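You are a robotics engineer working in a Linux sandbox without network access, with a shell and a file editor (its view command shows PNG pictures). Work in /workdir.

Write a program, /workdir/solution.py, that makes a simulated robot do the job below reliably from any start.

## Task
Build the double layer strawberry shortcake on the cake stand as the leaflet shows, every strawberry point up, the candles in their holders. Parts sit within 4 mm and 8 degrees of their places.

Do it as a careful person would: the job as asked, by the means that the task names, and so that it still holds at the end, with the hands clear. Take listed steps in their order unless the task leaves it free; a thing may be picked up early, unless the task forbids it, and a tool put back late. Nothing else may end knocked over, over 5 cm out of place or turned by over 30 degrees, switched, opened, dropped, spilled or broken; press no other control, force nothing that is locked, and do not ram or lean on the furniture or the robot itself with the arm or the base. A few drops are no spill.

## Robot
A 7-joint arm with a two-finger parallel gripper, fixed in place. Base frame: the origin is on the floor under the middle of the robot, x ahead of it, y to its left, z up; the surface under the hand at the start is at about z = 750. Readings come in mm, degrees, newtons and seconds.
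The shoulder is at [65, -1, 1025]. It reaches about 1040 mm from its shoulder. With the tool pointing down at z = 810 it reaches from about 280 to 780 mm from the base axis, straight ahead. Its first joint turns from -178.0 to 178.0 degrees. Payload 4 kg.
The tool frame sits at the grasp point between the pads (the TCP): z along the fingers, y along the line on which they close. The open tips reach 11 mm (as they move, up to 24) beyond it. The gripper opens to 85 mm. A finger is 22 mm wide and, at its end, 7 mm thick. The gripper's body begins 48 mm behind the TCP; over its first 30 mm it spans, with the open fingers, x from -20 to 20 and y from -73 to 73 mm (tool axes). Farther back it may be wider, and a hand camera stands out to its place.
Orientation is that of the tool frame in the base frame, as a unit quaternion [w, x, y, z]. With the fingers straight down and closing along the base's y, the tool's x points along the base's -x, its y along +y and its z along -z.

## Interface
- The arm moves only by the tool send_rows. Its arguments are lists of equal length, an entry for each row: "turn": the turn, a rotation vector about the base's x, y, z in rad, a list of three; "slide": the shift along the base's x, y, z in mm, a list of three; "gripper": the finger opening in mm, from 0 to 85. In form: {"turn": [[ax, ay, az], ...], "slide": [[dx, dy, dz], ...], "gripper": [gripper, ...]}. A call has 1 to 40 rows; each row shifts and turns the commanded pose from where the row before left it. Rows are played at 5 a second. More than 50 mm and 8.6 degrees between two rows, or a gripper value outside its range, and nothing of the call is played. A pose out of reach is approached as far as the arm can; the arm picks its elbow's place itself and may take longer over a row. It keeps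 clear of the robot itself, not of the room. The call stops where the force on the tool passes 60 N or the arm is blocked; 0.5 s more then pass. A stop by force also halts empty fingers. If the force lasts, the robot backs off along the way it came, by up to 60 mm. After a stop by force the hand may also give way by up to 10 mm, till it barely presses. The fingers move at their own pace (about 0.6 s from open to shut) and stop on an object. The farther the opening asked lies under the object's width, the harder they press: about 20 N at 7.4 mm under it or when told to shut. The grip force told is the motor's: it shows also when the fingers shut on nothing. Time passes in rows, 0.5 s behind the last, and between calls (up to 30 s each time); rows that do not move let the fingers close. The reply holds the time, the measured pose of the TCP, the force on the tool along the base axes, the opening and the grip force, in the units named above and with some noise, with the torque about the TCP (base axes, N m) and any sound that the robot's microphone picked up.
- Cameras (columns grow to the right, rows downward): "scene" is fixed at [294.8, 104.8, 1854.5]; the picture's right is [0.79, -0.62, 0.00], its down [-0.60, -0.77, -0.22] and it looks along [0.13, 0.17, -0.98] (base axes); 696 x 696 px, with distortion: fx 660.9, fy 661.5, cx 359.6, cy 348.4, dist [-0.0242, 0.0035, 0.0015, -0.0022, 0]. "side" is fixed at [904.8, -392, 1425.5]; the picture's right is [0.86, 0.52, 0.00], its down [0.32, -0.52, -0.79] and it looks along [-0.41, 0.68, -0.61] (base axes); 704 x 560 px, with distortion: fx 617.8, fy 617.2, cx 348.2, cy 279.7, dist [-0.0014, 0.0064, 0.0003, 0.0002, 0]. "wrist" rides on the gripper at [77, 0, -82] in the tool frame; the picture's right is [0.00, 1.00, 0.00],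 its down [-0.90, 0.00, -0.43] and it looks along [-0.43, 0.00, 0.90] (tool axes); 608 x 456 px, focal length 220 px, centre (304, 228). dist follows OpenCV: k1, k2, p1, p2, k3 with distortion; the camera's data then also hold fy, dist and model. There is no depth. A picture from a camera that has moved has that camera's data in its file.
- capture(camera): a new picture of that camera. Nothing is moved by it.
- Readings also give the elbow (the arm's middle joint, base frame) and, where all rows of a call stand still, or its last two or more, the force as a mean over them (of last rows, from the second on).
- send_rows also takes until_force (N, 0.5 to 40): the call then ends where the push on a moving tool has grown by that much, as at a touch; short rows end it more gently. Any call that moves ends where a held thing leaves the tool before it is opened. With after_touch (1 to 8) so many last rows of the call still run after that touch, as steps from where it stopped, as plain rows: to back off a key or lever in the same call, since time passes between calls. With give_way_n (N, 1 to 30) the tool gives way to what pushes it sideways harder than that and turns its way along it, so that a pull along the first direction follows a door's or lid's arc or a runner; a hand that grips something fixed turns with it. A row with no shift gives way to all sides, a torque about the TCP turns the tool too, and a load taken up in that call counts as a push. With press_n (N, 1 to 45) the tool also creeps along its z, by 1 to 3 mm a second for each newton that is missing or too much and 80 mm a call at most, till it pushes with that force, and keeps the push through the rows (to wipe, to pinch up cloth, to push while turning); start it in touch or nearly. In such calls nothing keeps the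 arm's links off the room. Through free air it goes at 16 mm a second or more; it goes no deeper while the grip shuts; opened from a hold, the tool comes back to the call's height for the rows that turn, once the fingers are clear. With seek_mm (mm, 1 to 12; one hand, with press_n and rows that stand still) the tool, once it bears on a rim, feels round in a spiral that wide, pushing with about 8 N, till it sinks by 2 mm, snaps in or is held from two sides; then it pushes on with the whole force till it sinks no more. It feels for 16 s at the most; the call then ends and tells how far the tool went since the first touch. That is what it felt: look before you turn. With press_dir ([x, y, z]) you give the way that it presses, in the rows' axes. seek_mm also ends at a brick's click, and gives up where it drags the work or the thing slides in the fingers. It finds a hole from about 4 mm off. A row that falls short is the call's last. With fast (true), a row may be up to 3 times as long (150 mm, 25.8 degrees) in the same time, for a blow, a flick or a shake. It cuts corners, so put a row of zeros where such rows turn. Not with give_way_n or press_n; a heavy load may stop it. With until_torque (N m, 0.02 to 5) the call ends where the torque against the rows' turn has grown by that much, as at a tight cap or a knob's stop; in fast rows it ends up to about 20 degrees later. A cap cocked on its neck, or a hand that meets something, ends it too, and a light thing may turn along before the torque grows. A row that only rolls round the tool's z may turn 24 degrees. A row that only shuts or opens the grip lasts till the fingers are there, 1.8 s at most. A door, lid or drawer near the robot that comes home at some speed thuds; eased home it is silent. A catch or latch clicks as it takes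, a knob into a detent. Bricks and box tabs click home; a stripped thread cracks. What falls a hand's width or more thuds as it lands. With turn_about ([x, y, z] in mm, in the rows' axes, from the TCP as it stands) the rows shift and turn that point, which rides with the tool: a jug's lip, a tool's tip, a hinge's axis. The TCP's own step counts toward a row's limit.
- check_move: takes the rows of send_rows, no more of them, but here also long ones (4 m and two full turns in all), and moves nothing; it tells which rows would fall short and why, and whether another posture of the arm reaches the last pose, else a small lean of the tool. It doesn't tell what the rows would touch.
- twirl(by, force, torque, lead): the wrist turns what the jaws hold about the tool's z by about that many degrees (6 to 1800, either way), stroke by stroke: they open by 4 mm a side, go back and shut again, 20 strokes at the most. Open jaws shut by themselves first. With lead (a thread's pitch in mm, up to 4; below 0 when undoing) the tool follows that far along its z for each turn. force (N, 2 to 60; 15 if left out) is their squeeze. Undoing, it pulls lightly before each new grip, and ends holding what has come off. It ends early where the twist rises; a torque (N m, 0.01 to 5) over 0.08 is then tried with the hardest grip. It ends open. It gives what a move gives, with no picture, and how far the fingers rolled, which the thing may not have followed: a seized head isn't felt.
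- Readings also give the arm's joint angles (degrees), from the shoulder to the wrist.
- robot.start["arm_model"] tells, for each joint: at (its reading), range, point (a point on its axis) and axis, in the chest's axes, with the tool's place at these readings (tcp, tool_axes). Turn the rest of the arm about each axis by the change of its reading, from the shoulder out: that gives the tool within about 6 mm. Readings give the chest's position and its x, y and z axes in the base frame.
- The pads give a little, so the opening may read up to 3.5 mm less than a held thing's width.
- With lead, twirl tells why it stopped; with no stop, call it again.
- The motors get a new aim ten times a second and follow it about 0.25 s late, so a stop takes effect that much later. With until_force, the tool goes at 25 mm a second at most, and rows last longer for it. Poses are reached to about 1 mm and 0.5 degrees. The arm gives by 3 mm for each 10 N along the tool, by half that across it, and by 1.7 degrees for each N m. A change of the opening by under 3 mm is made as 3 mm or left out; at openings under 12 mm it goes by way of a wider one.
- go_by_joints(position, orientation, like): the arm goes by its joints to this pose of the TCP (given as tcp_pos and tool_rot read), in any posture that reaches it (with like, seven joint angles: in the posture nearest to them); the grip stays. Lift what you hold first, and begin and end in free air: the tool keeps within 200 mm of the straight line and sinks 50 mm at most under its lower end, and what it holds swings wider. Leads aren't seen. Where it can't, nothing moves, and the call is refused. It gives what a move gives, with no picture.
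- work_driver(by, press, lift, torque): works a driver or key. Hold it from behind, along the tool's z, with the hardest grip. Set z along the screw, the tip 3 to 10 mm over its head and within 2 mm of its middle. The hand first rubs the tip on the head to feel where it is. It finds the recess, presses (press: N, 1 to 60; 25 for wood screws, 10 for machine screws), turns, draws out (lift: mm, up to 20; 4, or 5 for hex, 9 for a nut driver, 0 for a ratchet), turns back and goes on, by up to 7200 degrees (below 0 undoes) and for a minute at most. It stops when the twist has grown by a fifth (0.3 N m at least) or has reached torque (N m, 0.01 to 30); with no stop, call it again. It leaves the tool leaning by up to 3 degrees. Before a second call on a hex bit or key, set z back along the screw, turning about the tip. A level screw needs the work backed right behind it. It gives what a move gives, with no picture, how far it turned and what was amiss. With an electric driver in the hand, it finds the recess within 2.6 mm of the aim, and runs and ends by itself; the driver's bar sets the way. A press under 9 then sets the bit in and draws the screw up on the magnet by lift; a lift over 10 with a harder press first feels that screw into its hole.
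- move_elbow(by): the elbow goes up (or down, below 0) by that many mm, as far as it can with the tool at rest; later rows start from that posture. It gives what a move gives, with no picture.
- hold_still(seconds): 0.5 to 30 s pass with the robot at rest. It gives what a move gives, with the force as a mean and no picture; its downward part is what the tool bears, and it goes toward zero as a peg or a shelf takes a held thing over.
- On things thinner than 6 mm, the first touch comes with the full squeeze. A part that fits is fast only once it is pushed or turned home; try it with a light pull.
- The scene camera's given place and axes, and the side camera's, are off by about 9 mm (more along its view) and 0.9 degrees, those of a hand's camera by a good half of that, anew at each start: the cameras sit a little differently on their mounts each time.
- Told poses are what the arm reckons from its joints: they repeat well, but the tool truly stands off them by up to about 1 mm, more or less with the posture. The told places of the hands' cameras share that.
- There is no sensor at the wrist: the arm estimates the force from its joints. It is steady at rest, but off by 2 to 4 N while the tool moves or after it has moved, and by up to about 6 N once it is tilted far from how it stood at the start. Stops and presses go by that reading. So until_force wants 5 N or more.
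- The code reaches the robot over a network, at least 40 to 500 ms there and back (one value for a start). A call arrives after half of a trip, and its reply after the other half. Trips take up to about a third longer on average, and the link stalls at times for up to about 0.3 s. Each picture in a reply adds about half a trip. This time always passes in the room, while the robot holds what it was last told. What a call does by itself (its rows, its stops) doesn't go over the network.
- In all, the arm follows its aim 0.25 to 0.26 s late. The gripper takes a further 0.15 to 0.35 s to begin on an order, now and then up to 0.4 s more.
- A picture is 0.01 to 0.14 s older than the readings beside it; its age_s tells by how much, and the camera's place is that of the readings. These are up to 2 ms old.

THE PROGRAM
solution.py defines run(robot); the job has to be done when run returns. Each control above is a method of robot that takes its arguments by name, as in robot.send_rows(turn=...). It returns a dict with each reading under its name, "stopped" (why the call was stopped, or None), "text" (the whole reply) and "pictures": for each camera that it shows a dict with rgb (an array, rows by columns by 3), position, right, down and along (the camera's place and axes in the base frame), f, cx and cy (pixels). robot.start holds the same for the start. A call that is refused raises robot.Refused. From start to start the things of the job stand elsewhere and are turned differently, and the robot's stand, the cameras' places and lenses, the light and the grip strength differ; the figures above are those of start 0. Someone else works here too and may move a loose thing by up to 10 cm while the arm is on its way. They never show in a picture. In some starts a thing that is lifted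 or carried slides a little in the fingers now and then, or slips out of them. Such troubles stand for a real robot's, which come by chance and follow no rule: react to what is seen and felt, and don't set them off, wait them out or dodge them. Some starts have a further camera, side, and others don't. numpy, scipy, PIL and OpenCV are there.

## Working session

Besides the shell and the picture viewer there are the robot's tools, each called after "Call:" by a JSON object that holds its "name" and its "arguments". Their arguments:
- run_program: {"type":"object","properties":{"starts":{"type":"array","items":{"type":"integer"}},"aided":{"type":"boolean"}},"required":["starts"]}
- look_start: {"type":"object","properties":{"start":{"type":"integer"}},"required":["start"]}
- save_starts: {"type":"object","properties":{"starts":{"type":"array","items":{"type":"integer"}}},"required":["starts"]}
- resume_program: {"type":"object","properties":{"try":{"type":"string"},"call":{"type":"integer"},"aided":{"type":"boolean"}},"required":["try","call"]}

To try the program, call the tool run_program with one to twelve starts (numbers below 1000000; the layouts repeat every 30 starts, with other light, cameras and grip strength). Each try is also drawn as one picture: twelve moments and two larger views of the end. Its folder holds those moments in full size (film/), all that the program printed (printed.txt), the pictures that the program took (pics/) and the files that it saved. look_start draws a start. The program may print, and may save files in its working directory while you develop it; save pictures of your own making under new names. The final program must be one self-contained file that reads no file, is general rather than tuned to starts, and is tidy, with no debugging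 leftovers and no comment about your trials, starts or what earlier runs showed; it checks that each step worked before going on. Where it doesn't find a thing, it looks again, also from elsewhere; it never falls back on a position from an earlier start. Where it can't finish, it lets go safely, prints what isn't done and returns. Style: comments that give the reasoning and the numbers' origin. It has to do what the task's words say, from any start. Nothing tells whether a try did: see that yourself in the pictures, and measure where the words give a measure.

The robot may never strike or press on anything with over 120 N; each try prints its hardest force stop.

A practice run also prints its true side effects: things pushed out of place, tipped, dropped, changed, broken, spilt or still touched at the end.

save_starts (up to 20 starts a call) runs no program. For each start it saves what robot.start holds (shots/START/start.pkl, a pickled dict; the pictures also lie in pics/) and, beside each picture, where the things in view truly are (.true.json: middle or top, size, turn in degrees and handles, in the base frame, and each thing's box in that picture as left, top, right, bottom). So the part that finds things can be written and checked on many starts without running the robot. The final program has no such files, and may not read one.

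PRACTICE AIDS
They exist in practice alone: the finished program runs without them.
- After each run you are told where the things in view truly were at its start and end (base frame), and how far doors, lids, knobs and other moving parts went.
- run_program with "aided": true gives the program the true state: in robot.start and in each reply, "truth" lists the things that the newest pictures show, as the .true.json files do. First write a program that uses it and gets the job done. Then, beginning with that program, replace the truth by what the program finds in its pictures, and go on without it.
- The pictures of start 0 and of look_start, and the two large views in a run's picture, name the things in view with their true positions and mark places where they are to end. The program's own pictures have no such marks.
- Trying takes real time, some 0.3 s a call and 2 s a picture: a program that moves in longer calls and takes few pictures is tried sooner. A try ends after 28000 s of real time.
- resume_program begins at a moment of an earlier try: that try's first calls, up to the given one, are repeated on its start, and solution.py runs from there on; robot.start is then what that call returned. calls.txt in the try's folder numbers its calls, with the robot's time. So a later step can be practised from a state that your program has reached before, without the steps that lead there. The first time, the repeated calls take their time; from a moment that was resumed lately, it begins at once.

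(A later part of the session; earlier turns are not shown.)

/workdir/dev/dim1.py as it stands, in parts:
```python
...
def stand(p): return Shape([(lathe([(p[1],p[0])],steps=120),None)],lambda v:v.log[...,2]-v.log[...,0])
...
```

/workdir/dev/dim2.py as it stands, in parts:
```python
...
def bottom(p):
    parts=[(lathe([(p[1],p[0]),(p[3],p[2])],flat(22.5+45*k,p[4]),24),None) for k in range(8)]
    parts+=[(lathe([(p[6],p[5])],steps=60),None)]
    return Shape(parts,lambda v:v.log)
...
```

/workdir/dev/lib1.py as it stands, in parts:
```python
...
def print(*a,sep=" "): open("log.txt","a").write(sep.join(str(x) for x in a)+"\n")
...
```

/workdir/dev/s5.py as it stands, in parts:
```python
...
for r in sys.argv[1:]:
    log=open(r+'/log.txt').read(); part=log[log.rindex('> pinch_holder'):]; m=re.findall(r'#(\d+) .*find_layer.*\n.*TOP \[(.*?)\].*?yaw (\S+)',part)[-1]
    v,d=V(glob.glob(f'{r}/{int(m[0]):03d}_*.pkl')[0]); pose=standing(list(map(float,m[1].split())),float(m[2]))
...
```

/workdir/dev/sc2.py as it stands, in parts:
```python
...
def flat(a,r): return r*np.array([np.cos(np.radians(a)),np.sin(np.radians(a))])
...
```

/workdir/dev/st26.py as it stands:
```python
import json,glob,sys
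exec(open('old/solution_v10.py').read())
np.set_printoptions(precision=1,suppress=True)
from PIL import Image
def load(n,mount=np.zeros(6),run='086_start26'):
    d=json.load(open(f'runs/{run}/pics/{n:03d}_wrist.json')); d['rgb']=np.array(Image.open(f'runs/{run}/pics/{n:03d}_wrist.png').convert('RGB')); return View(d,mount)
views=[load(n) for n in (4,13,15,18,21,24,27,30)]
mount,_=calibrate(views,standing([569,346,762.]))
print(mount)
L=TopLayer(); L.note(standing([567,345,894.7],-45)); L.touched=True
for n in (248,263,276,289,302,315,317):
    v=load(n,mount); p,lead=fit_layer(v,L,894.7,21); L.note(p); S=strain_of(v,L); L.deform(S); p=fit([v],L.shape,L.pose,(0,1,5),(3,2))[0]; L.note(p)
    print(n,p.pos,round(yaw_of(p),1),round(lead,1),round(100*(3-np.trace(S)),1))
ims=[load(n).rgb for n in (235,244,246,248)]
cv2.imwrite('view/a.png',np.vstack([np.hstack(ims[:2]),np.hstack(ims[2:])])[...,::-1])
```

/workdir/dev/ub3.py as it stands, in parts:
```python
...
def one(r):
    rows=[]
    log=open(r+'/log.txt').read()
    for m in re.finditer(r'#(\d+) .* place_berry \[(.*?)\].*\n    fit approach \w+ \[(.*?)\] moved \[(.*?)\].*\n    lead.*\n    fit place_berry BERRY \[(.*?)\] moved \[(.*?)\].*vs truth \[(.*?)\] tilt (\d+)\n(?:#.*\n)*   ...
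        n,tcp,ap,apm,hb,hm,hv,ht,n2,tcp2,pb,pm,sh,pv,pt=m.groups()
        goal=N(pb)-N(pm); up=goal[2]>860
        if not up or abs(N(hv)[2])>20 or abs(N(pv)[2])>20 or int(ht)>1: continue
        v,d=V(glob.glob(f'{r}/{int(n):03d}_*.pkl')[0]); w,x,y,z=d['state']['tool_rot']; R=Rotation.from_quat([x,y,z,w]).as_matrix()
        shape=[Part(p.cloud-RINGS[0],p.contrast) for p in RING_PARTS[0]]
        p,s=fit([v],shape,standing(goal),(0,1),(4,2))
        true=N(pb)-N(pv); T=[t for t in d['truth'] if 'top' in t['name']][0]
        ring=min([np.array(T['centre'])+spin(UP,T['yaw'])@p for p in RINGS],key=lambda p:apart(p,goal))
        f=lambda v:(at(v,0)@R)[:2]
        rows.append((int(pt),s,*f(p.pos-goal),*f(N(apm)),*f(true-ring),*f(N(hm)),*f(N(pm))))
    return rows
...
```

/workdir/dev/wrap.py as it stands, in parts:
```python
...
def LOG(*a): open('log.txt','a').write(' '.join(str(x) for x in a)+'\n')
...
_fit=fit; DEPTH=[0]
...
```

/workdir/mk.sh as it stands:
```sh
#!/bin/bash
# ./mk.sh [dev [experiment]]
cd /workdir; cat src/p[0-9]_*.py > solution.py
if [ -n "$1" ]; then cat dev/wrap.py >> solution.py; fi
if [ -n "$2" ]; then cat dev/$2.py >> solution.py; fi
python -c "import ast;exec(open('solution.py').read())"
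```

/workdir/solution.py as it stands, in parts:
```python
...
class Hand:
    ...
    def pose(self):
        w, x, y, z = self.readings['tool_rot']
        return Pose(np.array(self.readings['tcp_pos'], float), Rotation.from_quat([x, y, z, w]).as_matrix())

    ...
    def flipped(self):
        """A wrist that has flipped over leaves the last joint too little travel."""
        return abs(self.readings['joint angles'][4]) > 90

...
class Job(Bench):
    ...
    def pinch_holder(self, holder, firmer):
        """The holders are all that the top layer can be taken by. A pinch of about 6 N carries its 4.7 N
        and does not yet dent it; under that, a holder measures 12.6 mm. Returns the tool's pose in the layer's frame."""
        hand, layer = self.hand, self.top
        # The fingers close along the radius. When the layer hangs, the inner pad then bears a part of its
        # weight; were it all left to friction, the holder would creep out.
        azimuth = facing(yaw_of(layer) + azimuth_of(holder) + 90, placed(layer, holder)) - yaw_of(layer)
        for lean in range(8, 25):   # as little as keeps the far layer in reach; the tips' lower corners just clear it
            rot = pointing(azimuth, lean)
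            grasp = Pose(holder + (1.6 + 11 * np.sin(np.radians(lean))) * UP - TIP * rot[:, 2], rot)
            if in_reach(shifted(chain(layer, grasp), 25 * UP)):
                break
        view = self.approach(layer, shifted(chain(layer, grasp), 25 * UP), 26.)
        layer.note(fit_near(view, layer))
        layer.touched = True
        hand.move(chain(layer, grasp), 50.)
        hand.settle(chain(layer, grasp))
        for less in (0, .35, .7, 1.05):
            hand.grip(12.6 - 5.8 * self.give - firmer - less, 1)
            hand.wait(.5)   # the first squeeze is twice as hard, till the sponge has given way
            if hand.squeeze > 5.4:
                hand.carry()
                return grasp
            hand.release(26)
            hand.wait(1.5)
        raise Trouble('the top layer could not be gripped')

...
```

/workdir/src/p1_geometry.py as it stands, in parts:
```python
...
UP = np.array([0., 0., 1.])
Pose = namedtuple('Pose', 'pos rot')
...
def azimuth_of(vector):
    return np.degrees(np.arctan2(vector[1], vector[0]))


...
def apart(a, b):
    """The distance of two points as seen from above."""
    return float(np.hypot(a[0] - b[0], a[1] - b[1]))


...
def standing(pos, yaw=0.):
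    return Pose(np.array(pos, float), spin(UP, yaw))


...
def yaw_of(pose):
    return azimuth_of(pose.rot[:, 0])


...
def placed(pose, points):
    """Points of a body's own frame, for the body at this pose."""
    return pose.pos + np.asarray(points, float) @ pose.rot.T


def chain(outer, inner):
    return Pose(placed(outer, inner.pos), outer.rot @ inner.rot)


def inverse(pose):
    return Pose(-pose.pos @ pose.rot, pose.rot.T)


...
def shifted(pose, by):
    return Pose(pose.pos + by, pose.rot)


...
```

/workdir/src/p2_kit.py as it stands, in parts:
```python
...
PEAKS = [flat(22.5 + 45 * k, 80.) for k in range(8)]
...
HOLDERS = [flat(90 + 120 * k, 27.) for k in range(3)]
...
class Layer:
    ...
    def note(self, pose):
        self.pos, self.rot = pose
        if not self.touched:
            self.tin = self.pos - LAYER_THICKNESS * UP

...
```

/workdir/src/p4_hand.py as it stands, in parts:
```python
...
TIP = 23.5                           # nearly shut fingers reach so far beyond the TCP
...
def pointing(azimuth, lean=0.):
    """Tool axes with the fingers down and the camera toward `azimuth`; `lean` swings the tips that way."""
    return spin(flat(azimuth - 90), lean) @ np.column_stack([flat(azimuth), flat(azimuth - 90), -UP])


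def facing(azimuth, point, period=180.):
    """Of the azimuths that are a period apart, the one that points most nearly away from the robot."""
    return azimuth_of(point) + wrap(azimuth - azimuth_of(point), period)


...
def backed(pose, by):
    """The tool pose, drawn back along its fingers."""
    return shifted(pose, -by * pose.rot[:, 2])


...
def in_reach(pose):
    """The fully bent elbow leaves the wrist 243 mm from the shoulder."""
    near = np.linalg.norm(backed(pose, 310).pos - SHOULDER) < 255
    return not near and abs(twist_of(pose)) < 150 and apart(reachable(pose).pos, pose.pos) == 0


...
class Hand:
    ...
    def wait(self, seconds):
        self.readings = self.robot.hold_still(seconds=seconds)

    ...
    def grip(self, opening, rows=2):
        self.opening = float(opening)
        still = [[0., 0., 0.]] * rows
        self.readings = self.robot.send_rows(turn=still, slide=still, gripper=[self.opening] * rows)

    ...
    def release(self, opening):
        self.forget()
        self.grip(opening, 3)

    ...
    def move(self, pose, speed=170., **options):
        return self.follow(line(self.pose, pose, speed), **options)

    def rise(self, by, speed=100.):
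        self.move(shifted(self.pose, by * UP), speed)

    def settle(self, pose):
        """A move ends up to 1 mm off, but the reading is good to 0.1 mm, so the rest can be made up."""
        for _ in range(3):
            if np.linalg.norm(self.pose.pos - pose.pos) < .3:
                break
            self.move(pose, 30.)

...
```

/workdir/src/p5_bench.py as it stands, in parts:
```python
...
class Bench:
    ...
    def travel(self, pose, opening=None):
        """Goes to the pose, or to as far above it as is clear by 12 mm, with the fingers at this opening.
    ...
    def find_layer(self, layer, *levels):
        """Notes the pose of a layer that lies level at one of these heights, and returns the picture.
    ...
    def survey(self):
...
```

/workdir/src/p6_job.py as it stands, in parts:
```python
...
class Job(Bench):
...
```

```bash
cd /workdir; python - <<'EOF'
import re,glob,pickle,numpy as np
rows=[]
for r in sorted(glob.glob('runs/0[6-8]*_start*')):
    try: log=open(r+'/log.txt').read()
    except: continue
    if '> pinch_holder' not in log or '12.6 - 5.8' not in open(r+'/solution.py').read(): continue
    seg=log[log.index('> pinch_holder'):]
    g=re.findall(r'grip (pinch_holder|carry_top) (\S+) -> (\S+)',seg)
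    st=re.findall(r'strain TopLayer (\S+)',seg)
    f=glob.glob(r+'/*pinch_holder.pkl')
    if not f or not st: continue
    d=pickle.load(open(f[0],'rb')); s=d['state']; p=s['tcp_pos']
    from scipy.spatial.transform import Rotation as R
    w,x,y,z=s['tool_rot']; m=R.from_quat([x,y,z,w]).as_matrix()
    stop=re.findall(r'STOP carry_top (.*)',seg)
    rows.append((np.hypot(*p[:2]),r[5:],int(r.split('start')[1])%30,'lean %.0f'%np.degrees(np.arccos(-m[2,2])),np.round(s['joint angles']).tolist(),' '.join(f'{b}>{c}' for a,b,c in g[:2]),st[0],stop))
for x in sorted(rows): print('%.0f'%x[0],*x[1:])
EOF
cat dev/g14.py | tail -32; ls -d runs/06* runs/07* | tr '\n' ' '
```

```text
795 079_start189 9 lean 8 [21.0, 70.0, 11.0, 16.0, -4.0, 89.0, -52.0] 10.9>14.4/12.0 -1>13.0/9.8 0.0 []
795 081_start212 2 lean 8 [21.0, 71.0, 7.0, 14.0, -0.0, 90.0, -53.0] 11.4>14.4/15.0 -1>12.8/9.2 0.0 []
796 075_start152 2 lean 8 [21.0, 72.0, 8.0, 12.0, -1.0, 91.0, -53.0] 10.0>14.9/11.3 -1>13.3/8.7 0.0 []
796 081_start219 9 lean 8 [21.0, 72.0, 17.0, 12.0, -10.0, 91.0, -52.0] 11.4>14.0/14.0 -1>12.9/8.4 0.0 []
797 075_start158 8 lean 8 [20.0, 72.0, 10.0, 12.0, -4.0, 91.0, -53.0] 11.6>12.8/10.0 -1>12.4/7.0 0.1 []
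798 081_start218 8 lean 8 [20.0, 74.0, 7.0, 9.0, -1.0, 93.0, -53.0] 11.5>14.4/18.3 -1>12.4/10.7 1.1 []
800 079_start125 5 lean 9 [21.0, 73.0, 14.0, 10.0, -6.0, 92.0, -54.0] 11.6>14.4/19.1 -1>12.2/8.3 0.0 []
801 081_start215 5 lean 9 [21.0, 74.0, 9.0, 9.0, -1.0, 93.0, -54.0] 11.5>14.5/16.2 -1>13.2/6.9 0.0 []
801 075_start155 5 lean 9 [21.0, 73.0, 10.0, 10.0, -2.0, 92.0, -54.0] 11.1>14.1/12.2 -1>12.8/7.6 0.0 []
802 081_start211 1 lean 10 [20.0, 71.0, 10.0, 15.0, -2.0, 88.0, -53.0] 11.4>14.5/13.3 -1>12.8/8.6 0.0 []
803 075_start162 12 lean 10 [20.0, 72.0, 9.0, 12.0, -1.0, 90.0, -53.0] 11.2>14.3/11.3 -1>13.3/7.9 0.0 []
804 075_start154 4 lean 10 [20.0, 72.0, 5.0, 13.0, 3.0, 89.0, -53.0] 11.4>13.9/17.3 -1>12.8/8.3 0.8 []
804 081_start216 6 lean 10 [20.0, 73.0, 11.0, 11.0, -3.0, 91.0, -52.0] 11.6>14.3/15.4 -1>12.7/6.1 0.0 []
805 079_start30 0 lean 10 [20.0, 73.0, 7.0, 11.0, 1.0, 90.0, -53.0] 11.6>14.5/18.7 -1>12.9/6.2 0.0 []
805 075_start30 0 lean 10 [20.0, 73.0, 7.0, 10.0, 1.0, 91.0, -53.0] 11.6>14.5/17.5 -1>12.9/10.5 0.1 []
805 079_start43 13 lean 10 [20.0, 73.0, 12.0, 10.0, -3.0, 92.0, -52.0] 11.3>14.1/18.5 -1>12.5/9.6 2.4 []
805 079_start199 19 lean 10 [20.0, 72.0, 12.0, 12.0, -3.0, 90.0, -52.0] 11.6>14.4/18.3 -1>12.4/6.9 0.6 []
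805 075_start167 17 lean 10 [20.0, 72.0, 6.0, 13.0, 3.0, 89.0, -53.0] 11.3>14.0/15.2 -1>12.3/16.7 1.3 []
805 081_start213 3 lean 10 [20.0, 72.0, 10.0, 12.0, -1.0, 90.0, -53.0] 10.5>14.4/13.2 -1>12.9/9.2 0.0 []
805 079_start193 13 lean 10 [20.0, 73.0, 12.0, 9.0, -3.0, 92.0, -52.0] 10.8>14.3/11.8 -1>12.9/7.7 2.1 []
805 075_start43 13 lean 10 [20.0, 72.0, 13.0, 11.0, -5.0, 90.0, -52.0] 11.6>14.4/15.5 -1>12.9/8.6 2.4 []
805 081_start222 12 lean 10 [20.0, 73.0, 17.0, 9.0, -9.0, 92.0, -52.0] 11.5>14.3/12.9 -1>13.3/7.8 0.0 []
805 081_start214 4 lean 10 [19.0, 73.0, -4.0, 10.0, 12.0, 91.0, -54.0] 11.2>14.4/12.1 -1>13.1/8.0 0.0 []
805 079_start198 18 lean 10 [20.0, 74.0, 11.0, 7.0, -3.0, 93.0, -52.0] 10.9>14.8/11.7 -1>13.2/8.6 0.0 []
805 079_start183 3 lean 10 [20.0, 73.0, 7.0, 11.0, 1.0, 91.0, -53.0] 10.9>14.1/12.9 -1>12.9/8.8 0.3 []
805 079_start186 6 lean 10 [20.0, 73.0, 9.0, 11.0, -1.0, 91.0, -53.0] 11.5>14.1/13.7 -1>12.9/9.2 1.3 []
806 079_start191 11 lean 10 [20.0, 72.0, 11.0, 12.0, -2.0, 90.0, -53.0] 11.2>14.8/11.2 -1>13.1/8.1 0.0 []
806 075_start164 14 lean 11 [20.0, 72.0, 6.0, 14.0, 3.0, 88.0, -53.0] 10.6>14.3/12.3 -1>13.2/9.1 0.0 []
810 075_start100 10 lean 11 [19.0, 74.0, 9.0, 8.0, -0.0, 91.0, -52.0] 10.4>14.5/10.5 -1>13.2/7.9 0.0 []
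810 079_start40 10 lean 12 [20.0, 71.0, 9.0, 14.0, 1.0, 88.0, -53.0] 11.6>14.4/18.1 -1>12.8/9.1 0.8 []
821 075_start157 7 lean 14 [20.0, 74.0, 11.0, 9.0, 1.0, 89.0, -52.0] 10.9>14.4/12.7 -1>13.3/8.6 0.0 []
821 081_start217 7 lean 14 [19.0, 74.0, 6.0, 9.0, 5.0, 88.0, -52.0] 11.5>13.3/9.8 -1>12.7/8.6 0.2 []
        hand.move(chain(layer, grasp), 50.); hand.settle(chain(layer, grasp))
        outward = flat(yaw_of(layer) + azimuth_of(holder))
        def note():
            job.look(); T=[t for t in robot.truth if t['name']=='top sponge layer']
            L=chain(hand.pose,inverse(grasp)); r=f" t{hand.readings['time']-t0:.1f} {hand.width}/{hand.squeeze}"
            if T:
                d=T[0]['tilt']-tilt_of(L); R=spin(flat(azimuth_of(outward)-90),d)@L.rot
                h=np.array(T[0]['centre'])+R@(holder+12*UP+9*UP); s=(h-placed(L,holder+9*UP))
                r+=f" [ax {s@L.rot[:,2]:.0f} out {s@(L.rot@flat(azimuth_of(holder))):.0f} side {s@(L.rot@flat(azimuth_of(holder)+90)):.0f} rot {d:.0f}]"
            return r
        hand.grip(12.6-6.2*job.give,1); o=f'lean {lean} {hand.opening:.1f}>{hand.width}/{hand.squeeze}'
        hand.wait(.5); o+=f' {hand.width}/{hand.squeeze} |'
        edge = TIN_RADIUS + (layer.pos - layer.tin) @ outward
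        up = [chain(shifted(rolled(layer, holder, edge, 44 * s), (min(1, 4 * s) + 10 * max(0, 3 * s - 2) ** 2) * UP),grasp) for s in E(10)]
        def play(poses):
            steps=list(zip([hand.pose]+poses,poses))
            hand.readings=robot.send_rows(turn=[Rotation.from_matrix(b.rot @ a.rot.T).as_rotvec().tolist() for a, b in steps],slide=[(b.pos - a.pos).tolist() for a, b in steps], gripper=[hand.opening] * len(steps))
        t0=hand.readings['time']; o+=note()
        play(up); o+=note()
        for k in range(6):
            if hand.squeeze<1: break
            end=shifted(turned(up[-1],spin(UP,15*(k%2==0)),up[-1].pos),20*(k%2==0)*UP)
            play([between(hand.pose,end,s) for s in E(4)]); o+=note()
            if k==0: robot.capture(camera='scene')
        if hand.squeeze>1:
            play(up[::-1]+[shifted(chain(layer,grasp),1*UP)]*2); o+=' down'+note()
        hand.release(30); hand.wait(1.5); hand.move(backed(hand.pose, 30), 60.)
        before=layer.pos
        try: view=job.find_layer(layer,layer.pos[2])
        except Trouble:
            LOG('trial',o,'LOST'); return
        LOG('trial',o,f'sq {100*(3-np.trace(_so(view,layer))):.1f} moved',layer.pos-before)
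runs/060_start1 runs/060_start11 runs/060_start13 runs/060_start17 runs/060_start4 runs/060_start5 runs/060_start7 runs/060_start8 runs/061_start1 runs/061_start11 runs/061_start17 runs/061_start4 runs/061_start5 runs/061_start8 runs/062_start1 runs/062_start11 runs/062_start18 runs/062_start4 runs/062_start5 runs/063_start10 runs/063_start18 runs/063_start3 runs/064_start1 runs/064_start11 runs/064_start18 runs/064_start5 runs/065_start31 runs/065_start34 runs/065_start35 runs/065_start36 runs/065_start37 runs/065_start38 runs/065_start39 runs/065_start41 runs/065_start42 runs/065_start44 runs/065_start45 runs/065_start47 runs/066_start30 runs/066_start32 runs/066_start33 runs/066_start36 runs/066_start40 runs/066_start43 runs/066_start46 runs/066_start48 runs/066_start49 runs/066_start65 runs/066_start71 runs/066_start75 runs/067_start30 runs/067_start33 runs/067_start34 runs/067_start35 runs/067_start38 runs/067_start40 runs/067_start42 runs/067_start43 runs/067_start44 runs/067_start45 runs/067_start49 runs/067_start75 runs/068_start34 runs/068_start45 runs/069_start30 runs/069_start40 runs/069_start42 runs/069_start45 runs/069_start49 runs/069_start75 runs/070_start100 runs/070_start104 runs/070_start107 runs/070_start30 runs/070_start40 runs/070_start43 runs/070_start45 runs/070_start48 runs/070_start75 runs/070_start79 runs/070_start91 runs/070_start96 runs/071_start100 runs/071_start30 runs/071_start40 runs/071_start43 runs/072_start100 runs/072_start30 runs/072_start34 runs/072_start36 runs/072_start40 runs/072_start43 runs/072_start45 runs/072_start91 runs/073_start100 runs/073_start121 runs/073_start123 runs/073_start125 runs/073_start129 runs/073_start133 runs/073_start136 runs/073_start30 runs/073_start40 runs/073_start43 runs/073_start79 runs/073_start91 runs/074_start100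 runs/074_start30 runs/074_start40 runs/074_start43 runs/074_start45 runs/074_start91 runs/075_start100 runs/075_start152 runs/075_start154 runs/075_start155 runs/075_start157 runs/075_start158 runs/075_start162 runs/075_start164 runs/075_start167 runs/075_start30 runs/075_start40 runs/075_start43 runs/076_start125 runs/076_start30 runs/076_start40 runs/076_start43 runs/077_start125 runs/077_start30 runs/077_start40 runs/077_start43 runs/078_start125 runs/078_start30 runs/078_start40 runs/078_start43 runs/078_start45 runs/078_start91 runs/079_start125 runs/079_start183 runs/079_start186 runs/079_start189 runs/079_start191 runs/079_start193 runs/079_start196 runs/079_start198 runs/079_start199 runs/079_start30 runs/079_start40 runs/079_start43 
```

```bash
cd /workdir; sed -i 's/^print(mount)/print(mount.round(3).tolist()); sys.exit()/' dev/st26.py; python dev/st26.py; cat > dev/m26.py <<'EOF'

def made(robot):
    job=Job(robot); job.mount=np.array(MOUNT); job.board=761.9; job.stand=standing([568.5,345.5,761.9]); job.heading=-45.; job.behind=flat(45); job.headway=30
    job.bottom.note(standing([385,566,827.9],-35)); job.bottom.touched=True; job.bottom.note(standing([568,345,824.1],-45))
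    job.top.note(standing([787,161,827.9],-35)); job.hand.opening=26.
    return job
def raw_strain(job,z):
    layer=job.top; view=job.find_layer(layer,z)
    spots = np.array([spot[:2] for spot, _ in layer.marks])
    seen = np.array([placed(chain(inverse(layer), _fit([view], parts, layer.pose, (0, 1))[0]), spot)[:2] for spot, parts in layer.marks])
    _, (wide, narrow), axes = np.linalg.svd(np.linalg.lstsq(spots, seen, rcond=None)[0])
    return round(100*(1-narrow/wide),1)
EOF
echo "MOUNT=$(python dev/st26.py)" >> dev/m26.py; cat dev/m26.py > dev/g21.py; cat >> dev/g21.py <<'EOF'
def experiment(robot):
    job=made(robot); hand=job.hand; pose=hand.pose; job.top.touched=True
    for order in (12.2,11.8,11.4,11.0,10.6):
        hand.grip(order,1); o=[f'{hand.width}/{hand.squeeze}']
        for k in range(7): hand.wait(.5); o.append(f'{hand.width}/{hand.squeeze}')
        hand.release(26); hand.wait(1.5); hand.move(backed(pose,30),60.)
        print(order,*o,'strain',raw_strain(job,827.9))
        job.travel(backed(pose,30),26.); hand.move(pose,50.); hand.settle(pose)
EOF
./mk.sh dev g21
```

```text
[-0.021, 3.564, 3.763, 0.304, -0.103, -0.0]
```

Call:
{"name": "resume_program", "arguments": {"try": "086_start26", "call": 214, "aided": false}}

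```text
start 26: the program ran to its end; ended at 583 s after 88 calls; force stops 0; side effects: none; picture: runs/090_start26/film.png
truly, at the start (base frame, mm): cake stand middle [569.0, 346.0, 777.0], turned -45.0 degrees; bottom sponge layer middle [385.0, 566.0, 825.0], turned -35.0 degrees; top sponge layer middle [787.0, 161.0, 816.0], turned -35.0 degrees; hulled strawberry middle [319.0, 330.0, 777.0], turned -45.0 degrees; hulled strawberry middle [340.0, 402.0, 777.0], turned 2.0 degrees; hulled strawberry middle [265.0, 379.0, 777.0], turned 49.0 degrees; hulled strawberry middle [289.0, 453.0, 777.0], turned 96.0 degrees; hulled strawberry middle [218.0, 433.0, 777.0], turned 143.0 degrees; hulled strawberry middle [234.0, 500.0, 777.0], turned -170.0 degrees; hulled strawberry middle [169.0, 486.0, 777.0], turned -123.0 degrees; hulled strawberry middle [550.0, 95.0, 777.0], turned -76.0 degrees; hulled strawberry middle [620.0, 114.0, 777.0], turned -29.0 degrees; hulled strawberry middle [605.0, 48.0, 777.0], turned 18.0 degrees; hulled strawberry middle [670.0, 62.0, 777.0], turned 65.0 degrees; hulled strawberry middle [654.0, -5.0, 777.0], turned 112.0 degrees; hulled strawberry middle [725.0, 15.0, 777.0], turned 159.0 degrees
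truly, at the end (base frame, mm): cake stand middle [569.0, 346.0, 777.0], turned -45.0 degrees; bottom sponge layer middle [568.0, 345.0, 821.0], turned -45.0 degrees; top sponge layer middle [787.0, 162.0, 816.0], turned -35.0 degrees; hulled strawberry middle [569.0, 269.0, 840.0], turned -66.0 degrees; hulled strawberry middle [514.0, 292.0, 840.0], turned -19.0 degrees; hulled strawberry middle [492.0, 346.0, 840.0], turned 28.0 degrees; hulled strawberry middle [514.0, 399.0, 840.0], turned 77.0 degrees; hulled strawberry middle [569.0, 422.0, 840.0], turned 116.0 degrees; hulled strawberry middle [624.0, 400.0, 840.0], turned 158.0 degrees; hulled strawberry middle [643.0, 345.0, 840.0], turned -165.0 degrees; hulled strawberry middle [622.0, 292.0, 840.0], turned -61.0 degrees; hulled strawberry middle [620.0, 114.0, 777.0], turned -29.0 degrees; hulled strawberry middle [605.0, 48.0, 777.0], turned 18.0 degrees; hulled strawberry middle [670.0, 62.0, 777.0], turned 65.0 degrees; hulled strawberry middle [654.0, -5.0, 777.0], turned 112.0 degrees; hulled strawberry middle [725.0, 15.0, 777.0], turned 159.0 degrees
12.2 14.8/10.2 13.6/5.6 13.2/4.6 13.2/3.8 13.2/3.9 13.2/4.7 13.2/4.1 13.2/4.3 strain 0.5
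11.8 14.8/13.0 13.2/8.6 12.8/7.4 12.8/6.4 12.8/6.5 12.8/6.1 12.8/6.4 12.8/6.2 strain 0.8
11.4 14.4/12.2 12.8/8.0 12.8/5.7 12.8/6.2 12.8/6.0 12.4/6.2 12.4/6.1 12.4/5.9 strain 1.5
11.0 14.0/17.7 12.4/6.5 12.4/6.3 12.4/5.2 12.4/6.8 12.4/6.0 12.4/5.9 12.4/6.1 strain 2.2
10.6 13.6/13.8 12.4/9.4 12.4/7.4 12.0/7.5 12.0/7.2 12.0/7.0 12.0/6.9 12.0/6.9 strain 4.9
```

```bash
cd /workdir; for r in runs/07[0-4]_*; do grep -h "^trial" $r/log.txt | sed "s/^trial/${r#runs/}/" | sed 's/ \[ax \(-\?[0-9]*\) [^]]*\]/[\1]/g' | cut -c1-260; done | head -70; awk '$2>75 && $2<125' runs/086_start26/calls.txt | tr '\n' ';'
```

```text
071_start100 candle 7.2 8.0/0.0 8.0/0.0 8.0/0.0 8.0/0.0 8.0/0.0 8.0/0.0
071_start100 candle 6.8 7.6/3.5 7.6/4.0 7.6/3.6 7.6/3.0 7.6/3.8 7.6/3.0
071_start100 candle 6.4 7.6/20.0 7.6/19.6 7.6/20.1 7.6/20.2 7.6/19.8 7.6/19.7
071_start100 candle 6.4 7.6/5.2 7.6/4.6 7.6/5.0 7.6/4.4 7.6/4.7 7.6/4.3
071_start100 candle 6.0 7.6/19.7 7.6/19.8 7.6/19.5 7.6/20.0 7.6/20.2 7.6/20.0
071_start100 candle 5.6 7.6/4.6 7.6/5.0 7.6/5.0 7.6/4.9 7.6/4.9 7.6/4.8
071_start100 candle 5.0 7.6/6.2 7.6/6.0 7.6/6.8 7.6/6.8 7.6/6.1 7.6/6.6
071_start100 candle 4.0 7.6/21.7 7.6/22.1 7.6/21.8 7.6/22.1 7.6/22.3 7.6/22.4
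071_start100 holder 11.9 14.7/8.4 14.1/5.7 13.7/4.5 13.2/4.5 13.2/3.6 13.2/4.3 13.2/3.7 sq 0.0
071_start100 holder 11.5 14.5/7.6 13.7/6.2 13.2/4.4 13.2/4.2 13.2/4.3 12.8/3.2 12.8/3.4 sq 0.0
071_start100 holder 11.2 11.1/0.1 11.1/0.1 11.1/0.0 11.1/0.0 11.1/0.0 11.1/0.1 11.1/0.0 sq 0.0
071_start100 holder 11.5 14.7/8.1 14.1/5.7 13.7/5.3 13.7/4.5 13.7/4.4 13.2/4.6 13.2/3.4 sq 0.0
071_start100 holder 11.9 14.5/5.8 14.1/4.5 13.7/4.0 13.7/4.4 13.7/3.6 13.2/3.1 13.2/2.8 sq 0.1
071_start100 holder 11.2 10.5/0.0 10.5/0.0 10.5/0.0 10.5/0.1 10.7/0.0 10.7/0.0 10.7/0.0 sq 0.0
071_start30 candle 7.2 7.6/3.4 7.6/3.9 7.6/3.2 7.6/3.3 7.6/3.0 7.6/3.0
071_start30 candle 6.8 7.6/2.2 7.6/2.5 7.6/2.2 7.6/2.7 7.6/2.2 7.6/2.0
071_start30 candle 6.4 7.6/31.4 7.6/31.4 7.6/31.4 7.6/32.0 7.6/31.9 7.6/31.7
071_start30 candle 6.4 7.6/32.4 7.6/32.6 7.6/31.8 7.6/32.0 7.6/32.4 7.6/31.9
071_start30 candle 6.0 7.6/8.0 7.6/8.7 7.6/8.4 7.6/8.3 7.6/8.0 7.6/7.9
071_start30 candle 5.6 7.6/33.9 7.6/33.7 7.6/33.9 7.6/33.4 7.6/33.4 7.6/33.8
071_start30 candle 5.0 7.6/34.7 7.6/35.2 7.6/34.5 7.6/35.4 7.6/34.7 7.6/35.1
071_start30 candle 4.0 7.6/16.2 7.6/15.5 7.6/15.8 7.6/16.3 7.6/15.7 7.6/15.6
071_start30 holder 11.9 14.5/13.4 13.2/8.1 12.9/6.5 12.9/6.2 12.9/6.3 12.9/6.4 12.9/6.5 sq 0.0
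071_start30 holder 11.5 14.5/14.5 13.2/9.3 12.5/7.2 12.5/6.3 12.5/6.8 12.5/5.8 12.5/6.4 sq 0.0
071_start40 candle 7.2 8.0/0.1 8.0/0.0 8.0/0.1 8.0/0.1 8.0/0.1 8.0/0.1
071_start40 candle 6.8 7.7/4.2 7.7/4.4 7.7/4.5 7.7/4.0 7.7/4.3 7.7/3.8
071_start40 candle 6.4 7.7/31.8 7.7/31.6 7.7/31.3 7.7/31.9 7.7/31.8 7.7/31.4
071_start40 candle 6.4 7.7/30.9 7.7/30.9 7.7/30.6 7.7/30.6 7.7/31.0 7.7/30.8
071_start40 candle 6.0 7.7/8.2 7.7/7.5 7.7/7.9 7.7/7.5 7.7/7.9 7.7/7.6
071_start40 candle 5.6 7.7/32.4 7.7/31.8 7.7/32.2 7.7/32.2 7.7/32.3 7.7/32.2
071_start40 candle 5.0 7.7/34.4 7.7/33.5 7.7/33.6 7.7/34.1 7.7/33.8 7.7/34.3
071_start40 candle 4.0 7.7/15.2 7.7/15.9 7.7/15.4 7.7/15.8 7.7/14.8 7.7/15.8
071_start40 holder 11.9 14.1/15.5 12.8/5.5 12.8/5.9 12.8/6.3 12.8/5.8 12.8/5.8 12.8/5.3 sq 0.0
071_start40 holder 11.5 14.4/15.1 12.8/8.8 12.5/6.5 12.5/6.7 12.5/6.7 12.5/6.1 12.5/6.4 sq 0.0
071_start40 holder 11.2 11.2/0.8 11.2/0.2 10.9/0.3 10.9/0.2 10.9/0.3 10.9/0.3 10.9/0.5 sq 0.0
071_start40 holder 11.5 14.4/13.5 12.8/8.8 12.8/7.7 12.5/7.5 12.5/7.5 12.5/6.8 12.5/7.0 sq 0.8
071_start40 holder 11.9 14.4/14.2 12.8/7.6 12.8/6.5 12.8/5.8 12.5/5.6 12.5/5.1 12.5/5.2 sq 0.9
071_start40 holder 11.2 11.5/0.4 11.5/0.9 11.5/0.6 11.5/0.5 11.5/0.4 11.5/0.1 11.5/0.1 sq 0.9
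071_start43 candle 7.2 7.6/0.1 7.6/0.2 7.6/0.1 7.6/0.1 7.6/0.1 7.6/0.2
071_start43 candle 6.8 7.6/0.7 7.6/0.1 7.6/0.2 7.6/0.1 7.6/1.3 7.6/0.9
071_start43 candle 6.4 7.6/6.2 7.6/6.7 7.6/6.7 7.6/6.9 7.6/6.9 7.6/6.1
071_start43 candle 6.4 7.6/26.9 7.6/27.3 7.6/27.6 7.6/27.6 7.6/27.6 7.6/27.4
071_start43 candle 6.0 7.6/6.9 7.6/6.8 7.6/6.6 7.6/7.0 7.6/6.7 7.6/6.6
071_start43 candle 5.6 7.6/28.1 7.6/27.9 7.6/27.8 7.6/27.5 7.6/28.3 7.6/27.9
071_start43 candle 5.0 7.6/29.2 7.6/29.2 7.6/28.5 7.6/28.7 7.6/29.2 7.6/28.7
071_start43 candle 4.0 7.6/31.0 7.6/30.5 7.6/31.0 7.6/31.1 7.6/31.2 7.6/30.7
071_start43 holder 11.9 14.4/14.7 12.9/5.8 12.9/5.9 12.9/6.1 12.9/6.1 12.9/6.0 12.9/5.6 sq 0.1
071_start43 holder 11.5 14.1/12.7 12.9/8.4 12.5/7.3 12.5/6.5 12.5/7.0 12.5/6.6 12.2/6.4 sq 0.0
071_start43 holder 11.2 11.8/0.9 11.0/1.4 11.0/0.6 11.0/1.0 11.0/1.0 11.0/0.0 11.0/0.5 sq 0.0
071_start43 holder 11.5 13.7/13.2 12.5/5.8 12.5/6.0 12.5/5.4 12.5/5.8 12.5/5.8 12.5/5.6 sq 2.3
072_start100 k 2.5 22.1 7.6
072_start100 9.9>14.5/13.1 12.8/9.2 | t0.0 12.8/9.2[-1] t2.9 12.4/8.0[-1] t4.6 12.4/7.2[-2] t6.5 12.4/7.3[-1] t8.2 12.4/6.9[-3] t9.9 12.4/6.8[-3] t11.7 12.4/7.3[-2] t13.6 12.4/7.0[-3] down t16.9 12.4/7.1[-4] sq 1.2
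072_start100 9.9>14.1/11.3 12.8/8.5 | t0.0 12.8/8.5[-0] t2.9 12.4/7.0[-2] t4.6 12.4/7.0[-2] t6.3 12.4/6.1[-3] t8.2 12.4/6.9[-4] t9.9 12.4/7.6[-4] t11.6 12.4/6.9[-4] t13.3 12.4/6.6[-5] down t16.6 12.4/6.8[-7] sq 1.3
072_start30 k 5.9 20.5 9.9
072_start30 11.5>13.9/15.7 12.9/6.9 | t0.0 12.9/6.9[-0] t2.7 12.9/7.1[-1] t4.2 12.9/6.8[-2] t5.8 12.9/6.6[-2] t8.1 12.9/6.3[-3] t9.7 12.9/6.5[-3] t11.2 12.9/6.5[-4] t12.8 12.9/7.2[-4] down t15.9 12.9/6.5[-6] sq 0.0
072_start30 11.5>13.9/17.7 12.9/6.3 | t0.0 12.9/6.3[-0] t2.9 12.9/6.8[-3] t4.4 12.9/6.3[-4] t6.0 12.9/6.4[-5] t7.8 12.9/6.8[-6] t9.5 12.9/6.4[-6] t11.0 12.9/5.8[-8] t12.6 12.9/5.7[-9] down t15.6 11.2/0.1[-14] sq 0.0
072_start34 k 2.2 22.4 7.5
072_start34 9.7>14.9/12.7 13.2/9.6 | t0.0 13.2/9.6[-0] t2.7 12.5/7.9[0] t4.3 12.5/7.8[0] t5.8 11.9/8.0[-1] t7.3 11.9/7.6[0] t8.9 11.9/8.0[-1] t10.4 11.9/7.7[-0] t11.9 11.9/7.5[-1] down t15.0 11.9/7.3[-2] sq 2.7
072_start34 9.7>13.9/10.8 12.9/8.2 | t0.0 12.9/8.2[-0] t2.7 11.9/6.8[-1] t4.2 11.9/7.3[-1] t5.7 11.9/7.0[-1] t7.3 11.9/6.6[-1] t8.8 11.9/7.3[-1] t10.3 11.9/7.0[-1] t12.0 11.9/7.1[-2] down t15.1 11.9/6.4[-2] sq 2.7
072_start36 k 5.5 20.7 9.4
072_start36 11.4>14.3/16.3 12.9/9.3 | t0.0 12.9/9.3[0] t2.9 12.2/7.2[-0] t4.4 12.2/5.1[-1] t5.9 12.2/5.6[-2] t7.5 12.9/5.8[-2] t9.0 12.2/5.6[-2] t10.5 12.2/5.0[-2] t12.2 12.2/6.1[-2] down t15.3 12.2/5.4[-3] sq 1.7
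072_start36 11.4>14.3/13.1 12.9/8.6 | t0.0 12.9/8.6[-0] t2.7 12.9/5.6[-2] t4.2 12.9/4.6[-1] t5.7 12.9/4.7[-2] t7.3 12.9/5.2[-2] t8.9 12.9/5.2[-3] t10.4 12.9/5.5[-3] t12.1 12.9/5.3[-3] down t15.2 12.9/5.7[-5] sq 1.6
072_start40 k 5.9 20.0 7.0
072_start40 11.5>14.1/16.1 12.5/9.6 | t0.0 12.5/9.6[-0] t3.3 12.8/6.0[-9] t5.3 11.2/0.0[-95] sq 1.6
072_start40 11.5>14.1/19.2 12.5/6.8 | t0.0 12.5/6.8[0] t3.4 12.5/6.6[-4] t5.5 12.5/6.9[-4] t7.8 12.5/6.4[-5] t10.1 12.5/6.8[-5] t12.3 12.5/6.5[-7] t15.2 12.5/6.7[-8] t17.3 10.9/0.0[-83] sq 2.0
072_start43 k 4.5 20.9 8.5
072_start43 11.1>12.9/8.9 12.5/6.8 | t0.0 12.5/6.8[-1] t3.2 12.5/7.3[-1] t5.2 12.5/6.8[-2] t7.3 12.5/7.1[-5] t9.5 12.5/6.5[-6] t11.6 12.5/6.4[-7] t13.8 12.5/6.2[-7] t15.9 12.5/6.6[-7] down t19.6 12.5/7.1[-8] sq 3.2
072_start43 11.1>13.7/15.8 12.5/8.2 | t0.0 12.5/8.2[-0] t3.2 12.2/7.5[-2] t5.3 12.2/7.1[-1] t7.5 12.2/7.2[-2] t9.6 12.2/6.8[-2] t11.6 12.2/7.0[-2] t13.6 12.2/7.2[-2] t15.7 12.2/6.7[-2] down t19.3 12.2/6.8[-4] sq 4.7
072_start45 k 5.9 20.4 9.6
072_start45 11.5>14.1/15.7 12.3/19.9 | t0.0 12.3/19.9[-1] t3.3 12.3/6.3[-1] t5.6 12.3/6.3[-1] t7.9 12.3/6.6[-1] t10.3 12.3/7.0[-1] t12.7 12.3/6.1[-1] t15.0 12.3/7.3[-1] t17.5 12.3/6.8[-3] down t21.4 12.3/6.6[-3] sq 1.9
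24 75.7 s send_rows;25 75.9 s capture;26 80.0 s send_rows;27 80.2 s capture;28 85.2 s send_rows;29 85.5 s capture;30 88.3 s send_rows;31 91.1 s send_rows;32 94.3 s send_rows;33 103.0 s send_rows;34 107.4 s send_rows;35 109.1 s send_rows;36 111.0 s send_rows;37 115.8 s send_rows;38 116.0 s capture;39 117.7 s send_rows;40 117.9 s capture;41 119.7 s send_rows;42 120.0 s capture;
```

```bash
cd /workdir; cat > dev/g19.py <<'EOF'

def experiment(robot):
    hand=Hand(robot); print(hand.width,hand.squeeze)
    for k in range(6): hand.wait(.5); print(hand.width,hand.squeeze)
EOF
./mk.sh dev g19
```

```text
(no output)
```

Call:
{"name": "resume_program", "arguments": {"try": "086_start26", "call": 32, "aided": false}}

```text
start 26: the program ran to its end; ended at 102 s after 6 calls; force stops 0; side effects: cake lower is still touched; picture: runs/091_start26/film.png
truly, at the start (base frame, mm): cake stand middle [569.0, 346.0, 777.0], turned -45.0 degrees; bottom sponge layer middle [385.0, 566.0, 825.0], turned -35.0 degrees; top sponge layer middle [787.0, 161.0, 816.0], turned -35.0 degrees; hulled strawberry middle [319.0, 330.0, 777.0], turned -45.0 degrees; hulled strawberry middle [340.0, 402.0, 777.0], turned 2.0 degrees; hulled strawberry middle [265.0, 379.0, 777.0], turned 49.0 degrees; hulled strawberry middle [289.0, 453.0, 777.0], turned 96.0 degrees; hulled strawberry middle [218.0, 433.0, 777.0], turned 143.0 degrees; hulled strawberry middle [234.0, 500.0, 777.0], turned -170.0 degrees; hulled strawberry middle [169.0, 486.0, 777.0], turned -123.0 degrees; hulled strawberry middle [550.0, 95.0, 777.0], turned -76.0 degrees; hulled strawberry middle [620.0, 114.0, 777.0], turned -29.0 degrees; hulled strawberry middle [605.0, 48.0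, 777.0], turned 18.0 degrees; hulled strawberry middle [670.0, 62.0, 777.0], turned 65.0 degrees; hulled strawberry middle [654.0, -5.0, 777.0], turned 112.0 degrees; hulled strawberry middle [725.0, 15.0, 777.0], turned 159.0 degrees
truly, at the end (base frame, mm): cake stand middle [569.0, 346.0, 777.0], turned -45.0 degrees; bottom sponge layer middle [386.0, 566.0, 825.0], turned -35.0 degrees; top sponge layer middle [787.0, 161.0, 816.0], turned -35.0 degrees; hulled strawberry middle [319.0, 330.0, 777.0], turned -45.0 degrees; hulled strawberry middle [340.0, 402.0, 777.0], turned 2.0 degrees; hulled strawberry middle [265.0, 379.0, 777.0], turned 49.0 degrees; hulled strawberry middle [289.0, 453.0, 777.0], turned 96.0 degrees; hulled strawberry middle [218.0, 433.0, 777.0], turned 143.0 degrees; hulled strawberry middle [234.0, 500.0, 777.0], turned -170.0 degrees; hulled strawberry middle [169.0, 486.0, 777.0], turned -123.0 degrees; hulled strawberry middle [550.0, 95.0, 777.0], turned -76.0 degrees; hulled strawberry middle [620.0, 114.0, 777.0], turned -29.0 degrees; hulled strawberry middle [605.0, 48.0, 777.0], turned 18.0 degrees; hulled strawberry middle [670.0, 62.0, 777.0], turned 65.0 degrees; hulled strawberry middle [654.0, -5.0, 777.0], turned 112.0 degrees; hulled strawberry middle [725.0, 15.0, 777.0], turned 159.0 degrees
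20.8 6.7
20.8 6.9
20.8 6.5
20.8 7.4
20.8 7.0
20.8 7.0
20.8 6.4
```

```bash
cd /workdir; sed -n '/^def raw_strain/,/return round/p' dev/m26.py > /tmp/rs.py; (echo; cat /tmp/rs.py; cat <<'EOF'
def experiment(robot):
    job=Job(robot); hand=job.hand; job.survey()
    layer=job.bottom
    peak=min(PEAKS,key=lambda p:apart(placed(layer,p),job.stand.pos))
    azimuth = facing(yaw_of(layer) + azimuth_of(peak), placed(layer, peak))
    grasp = chain(layer,Pose(peak + (TIP + 2.3) * UP, pointing(azimuth - yaw_of(layer))))
    job.travel(shifted(grasp,50*UP),40.); hand.move(grasp,60.)
    for opening in (25.5, 19): hand.grip(opening, 8)
    job.give=np.clip((hand.width - hand.opening) / hand.squeeze, .17, .5)
    LOG('trial give',round(job.give,3),hand.width,hand.squeeze)
    hand.release(40); hand.rise(45)
    layer=job.top; z=layer.pos[2]; LOG('trial base',raw_strain(job,z))
    holder = max(HOLDERS, key=lambda holder: apart(placed(layer, holder), np.zeros(2)))
    for more in (.9,.6,.3,0,-.3,-.6):
        azimuth = facing(yaw_of(layer) + azimuth_of(holder) + 90, placed(layer, holder)) - yaw_of(layer)
        for lean in range(8, 25):
            rot = pointing(azimuth, lean)
            grasp = Pose(holder + (1.6 + 11 * np.sin(np.radians(lean))) * UP - TIP * rot[:, 2], rot)
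            if in_reach(shifted(chain(layer, grasp), 25 * UP)): break
        job.travel(shifted(chain(layer, grasp), 25 * UP), 26.)
        hand.move(chain(layer, grasp), 50.); hand.settle(chain(layer, grasp))
        order=12.6-5.8*job.give+more
        hand.grip(order,1); t=hand.readings['time']; o=[f'{hand.width}/{hand.squeeze}']
        for k in range(5): hand.wait(.5); o.append(f'{hand.width}/{hand.squeeze}')
        t=hand.readings['time']-t
        hand.release(26); hand.wait(1.5); hand.move(backed(hand.pose,30),60.)
        LOG(f'trial {more:4.1f} {order:.2f}',*o,f'dt {t/5:.1f} strain',raw_strain(job,z))
EOF
) > dev/g22.py; ./mk.sh dev g22
```

```text
(no output)
```

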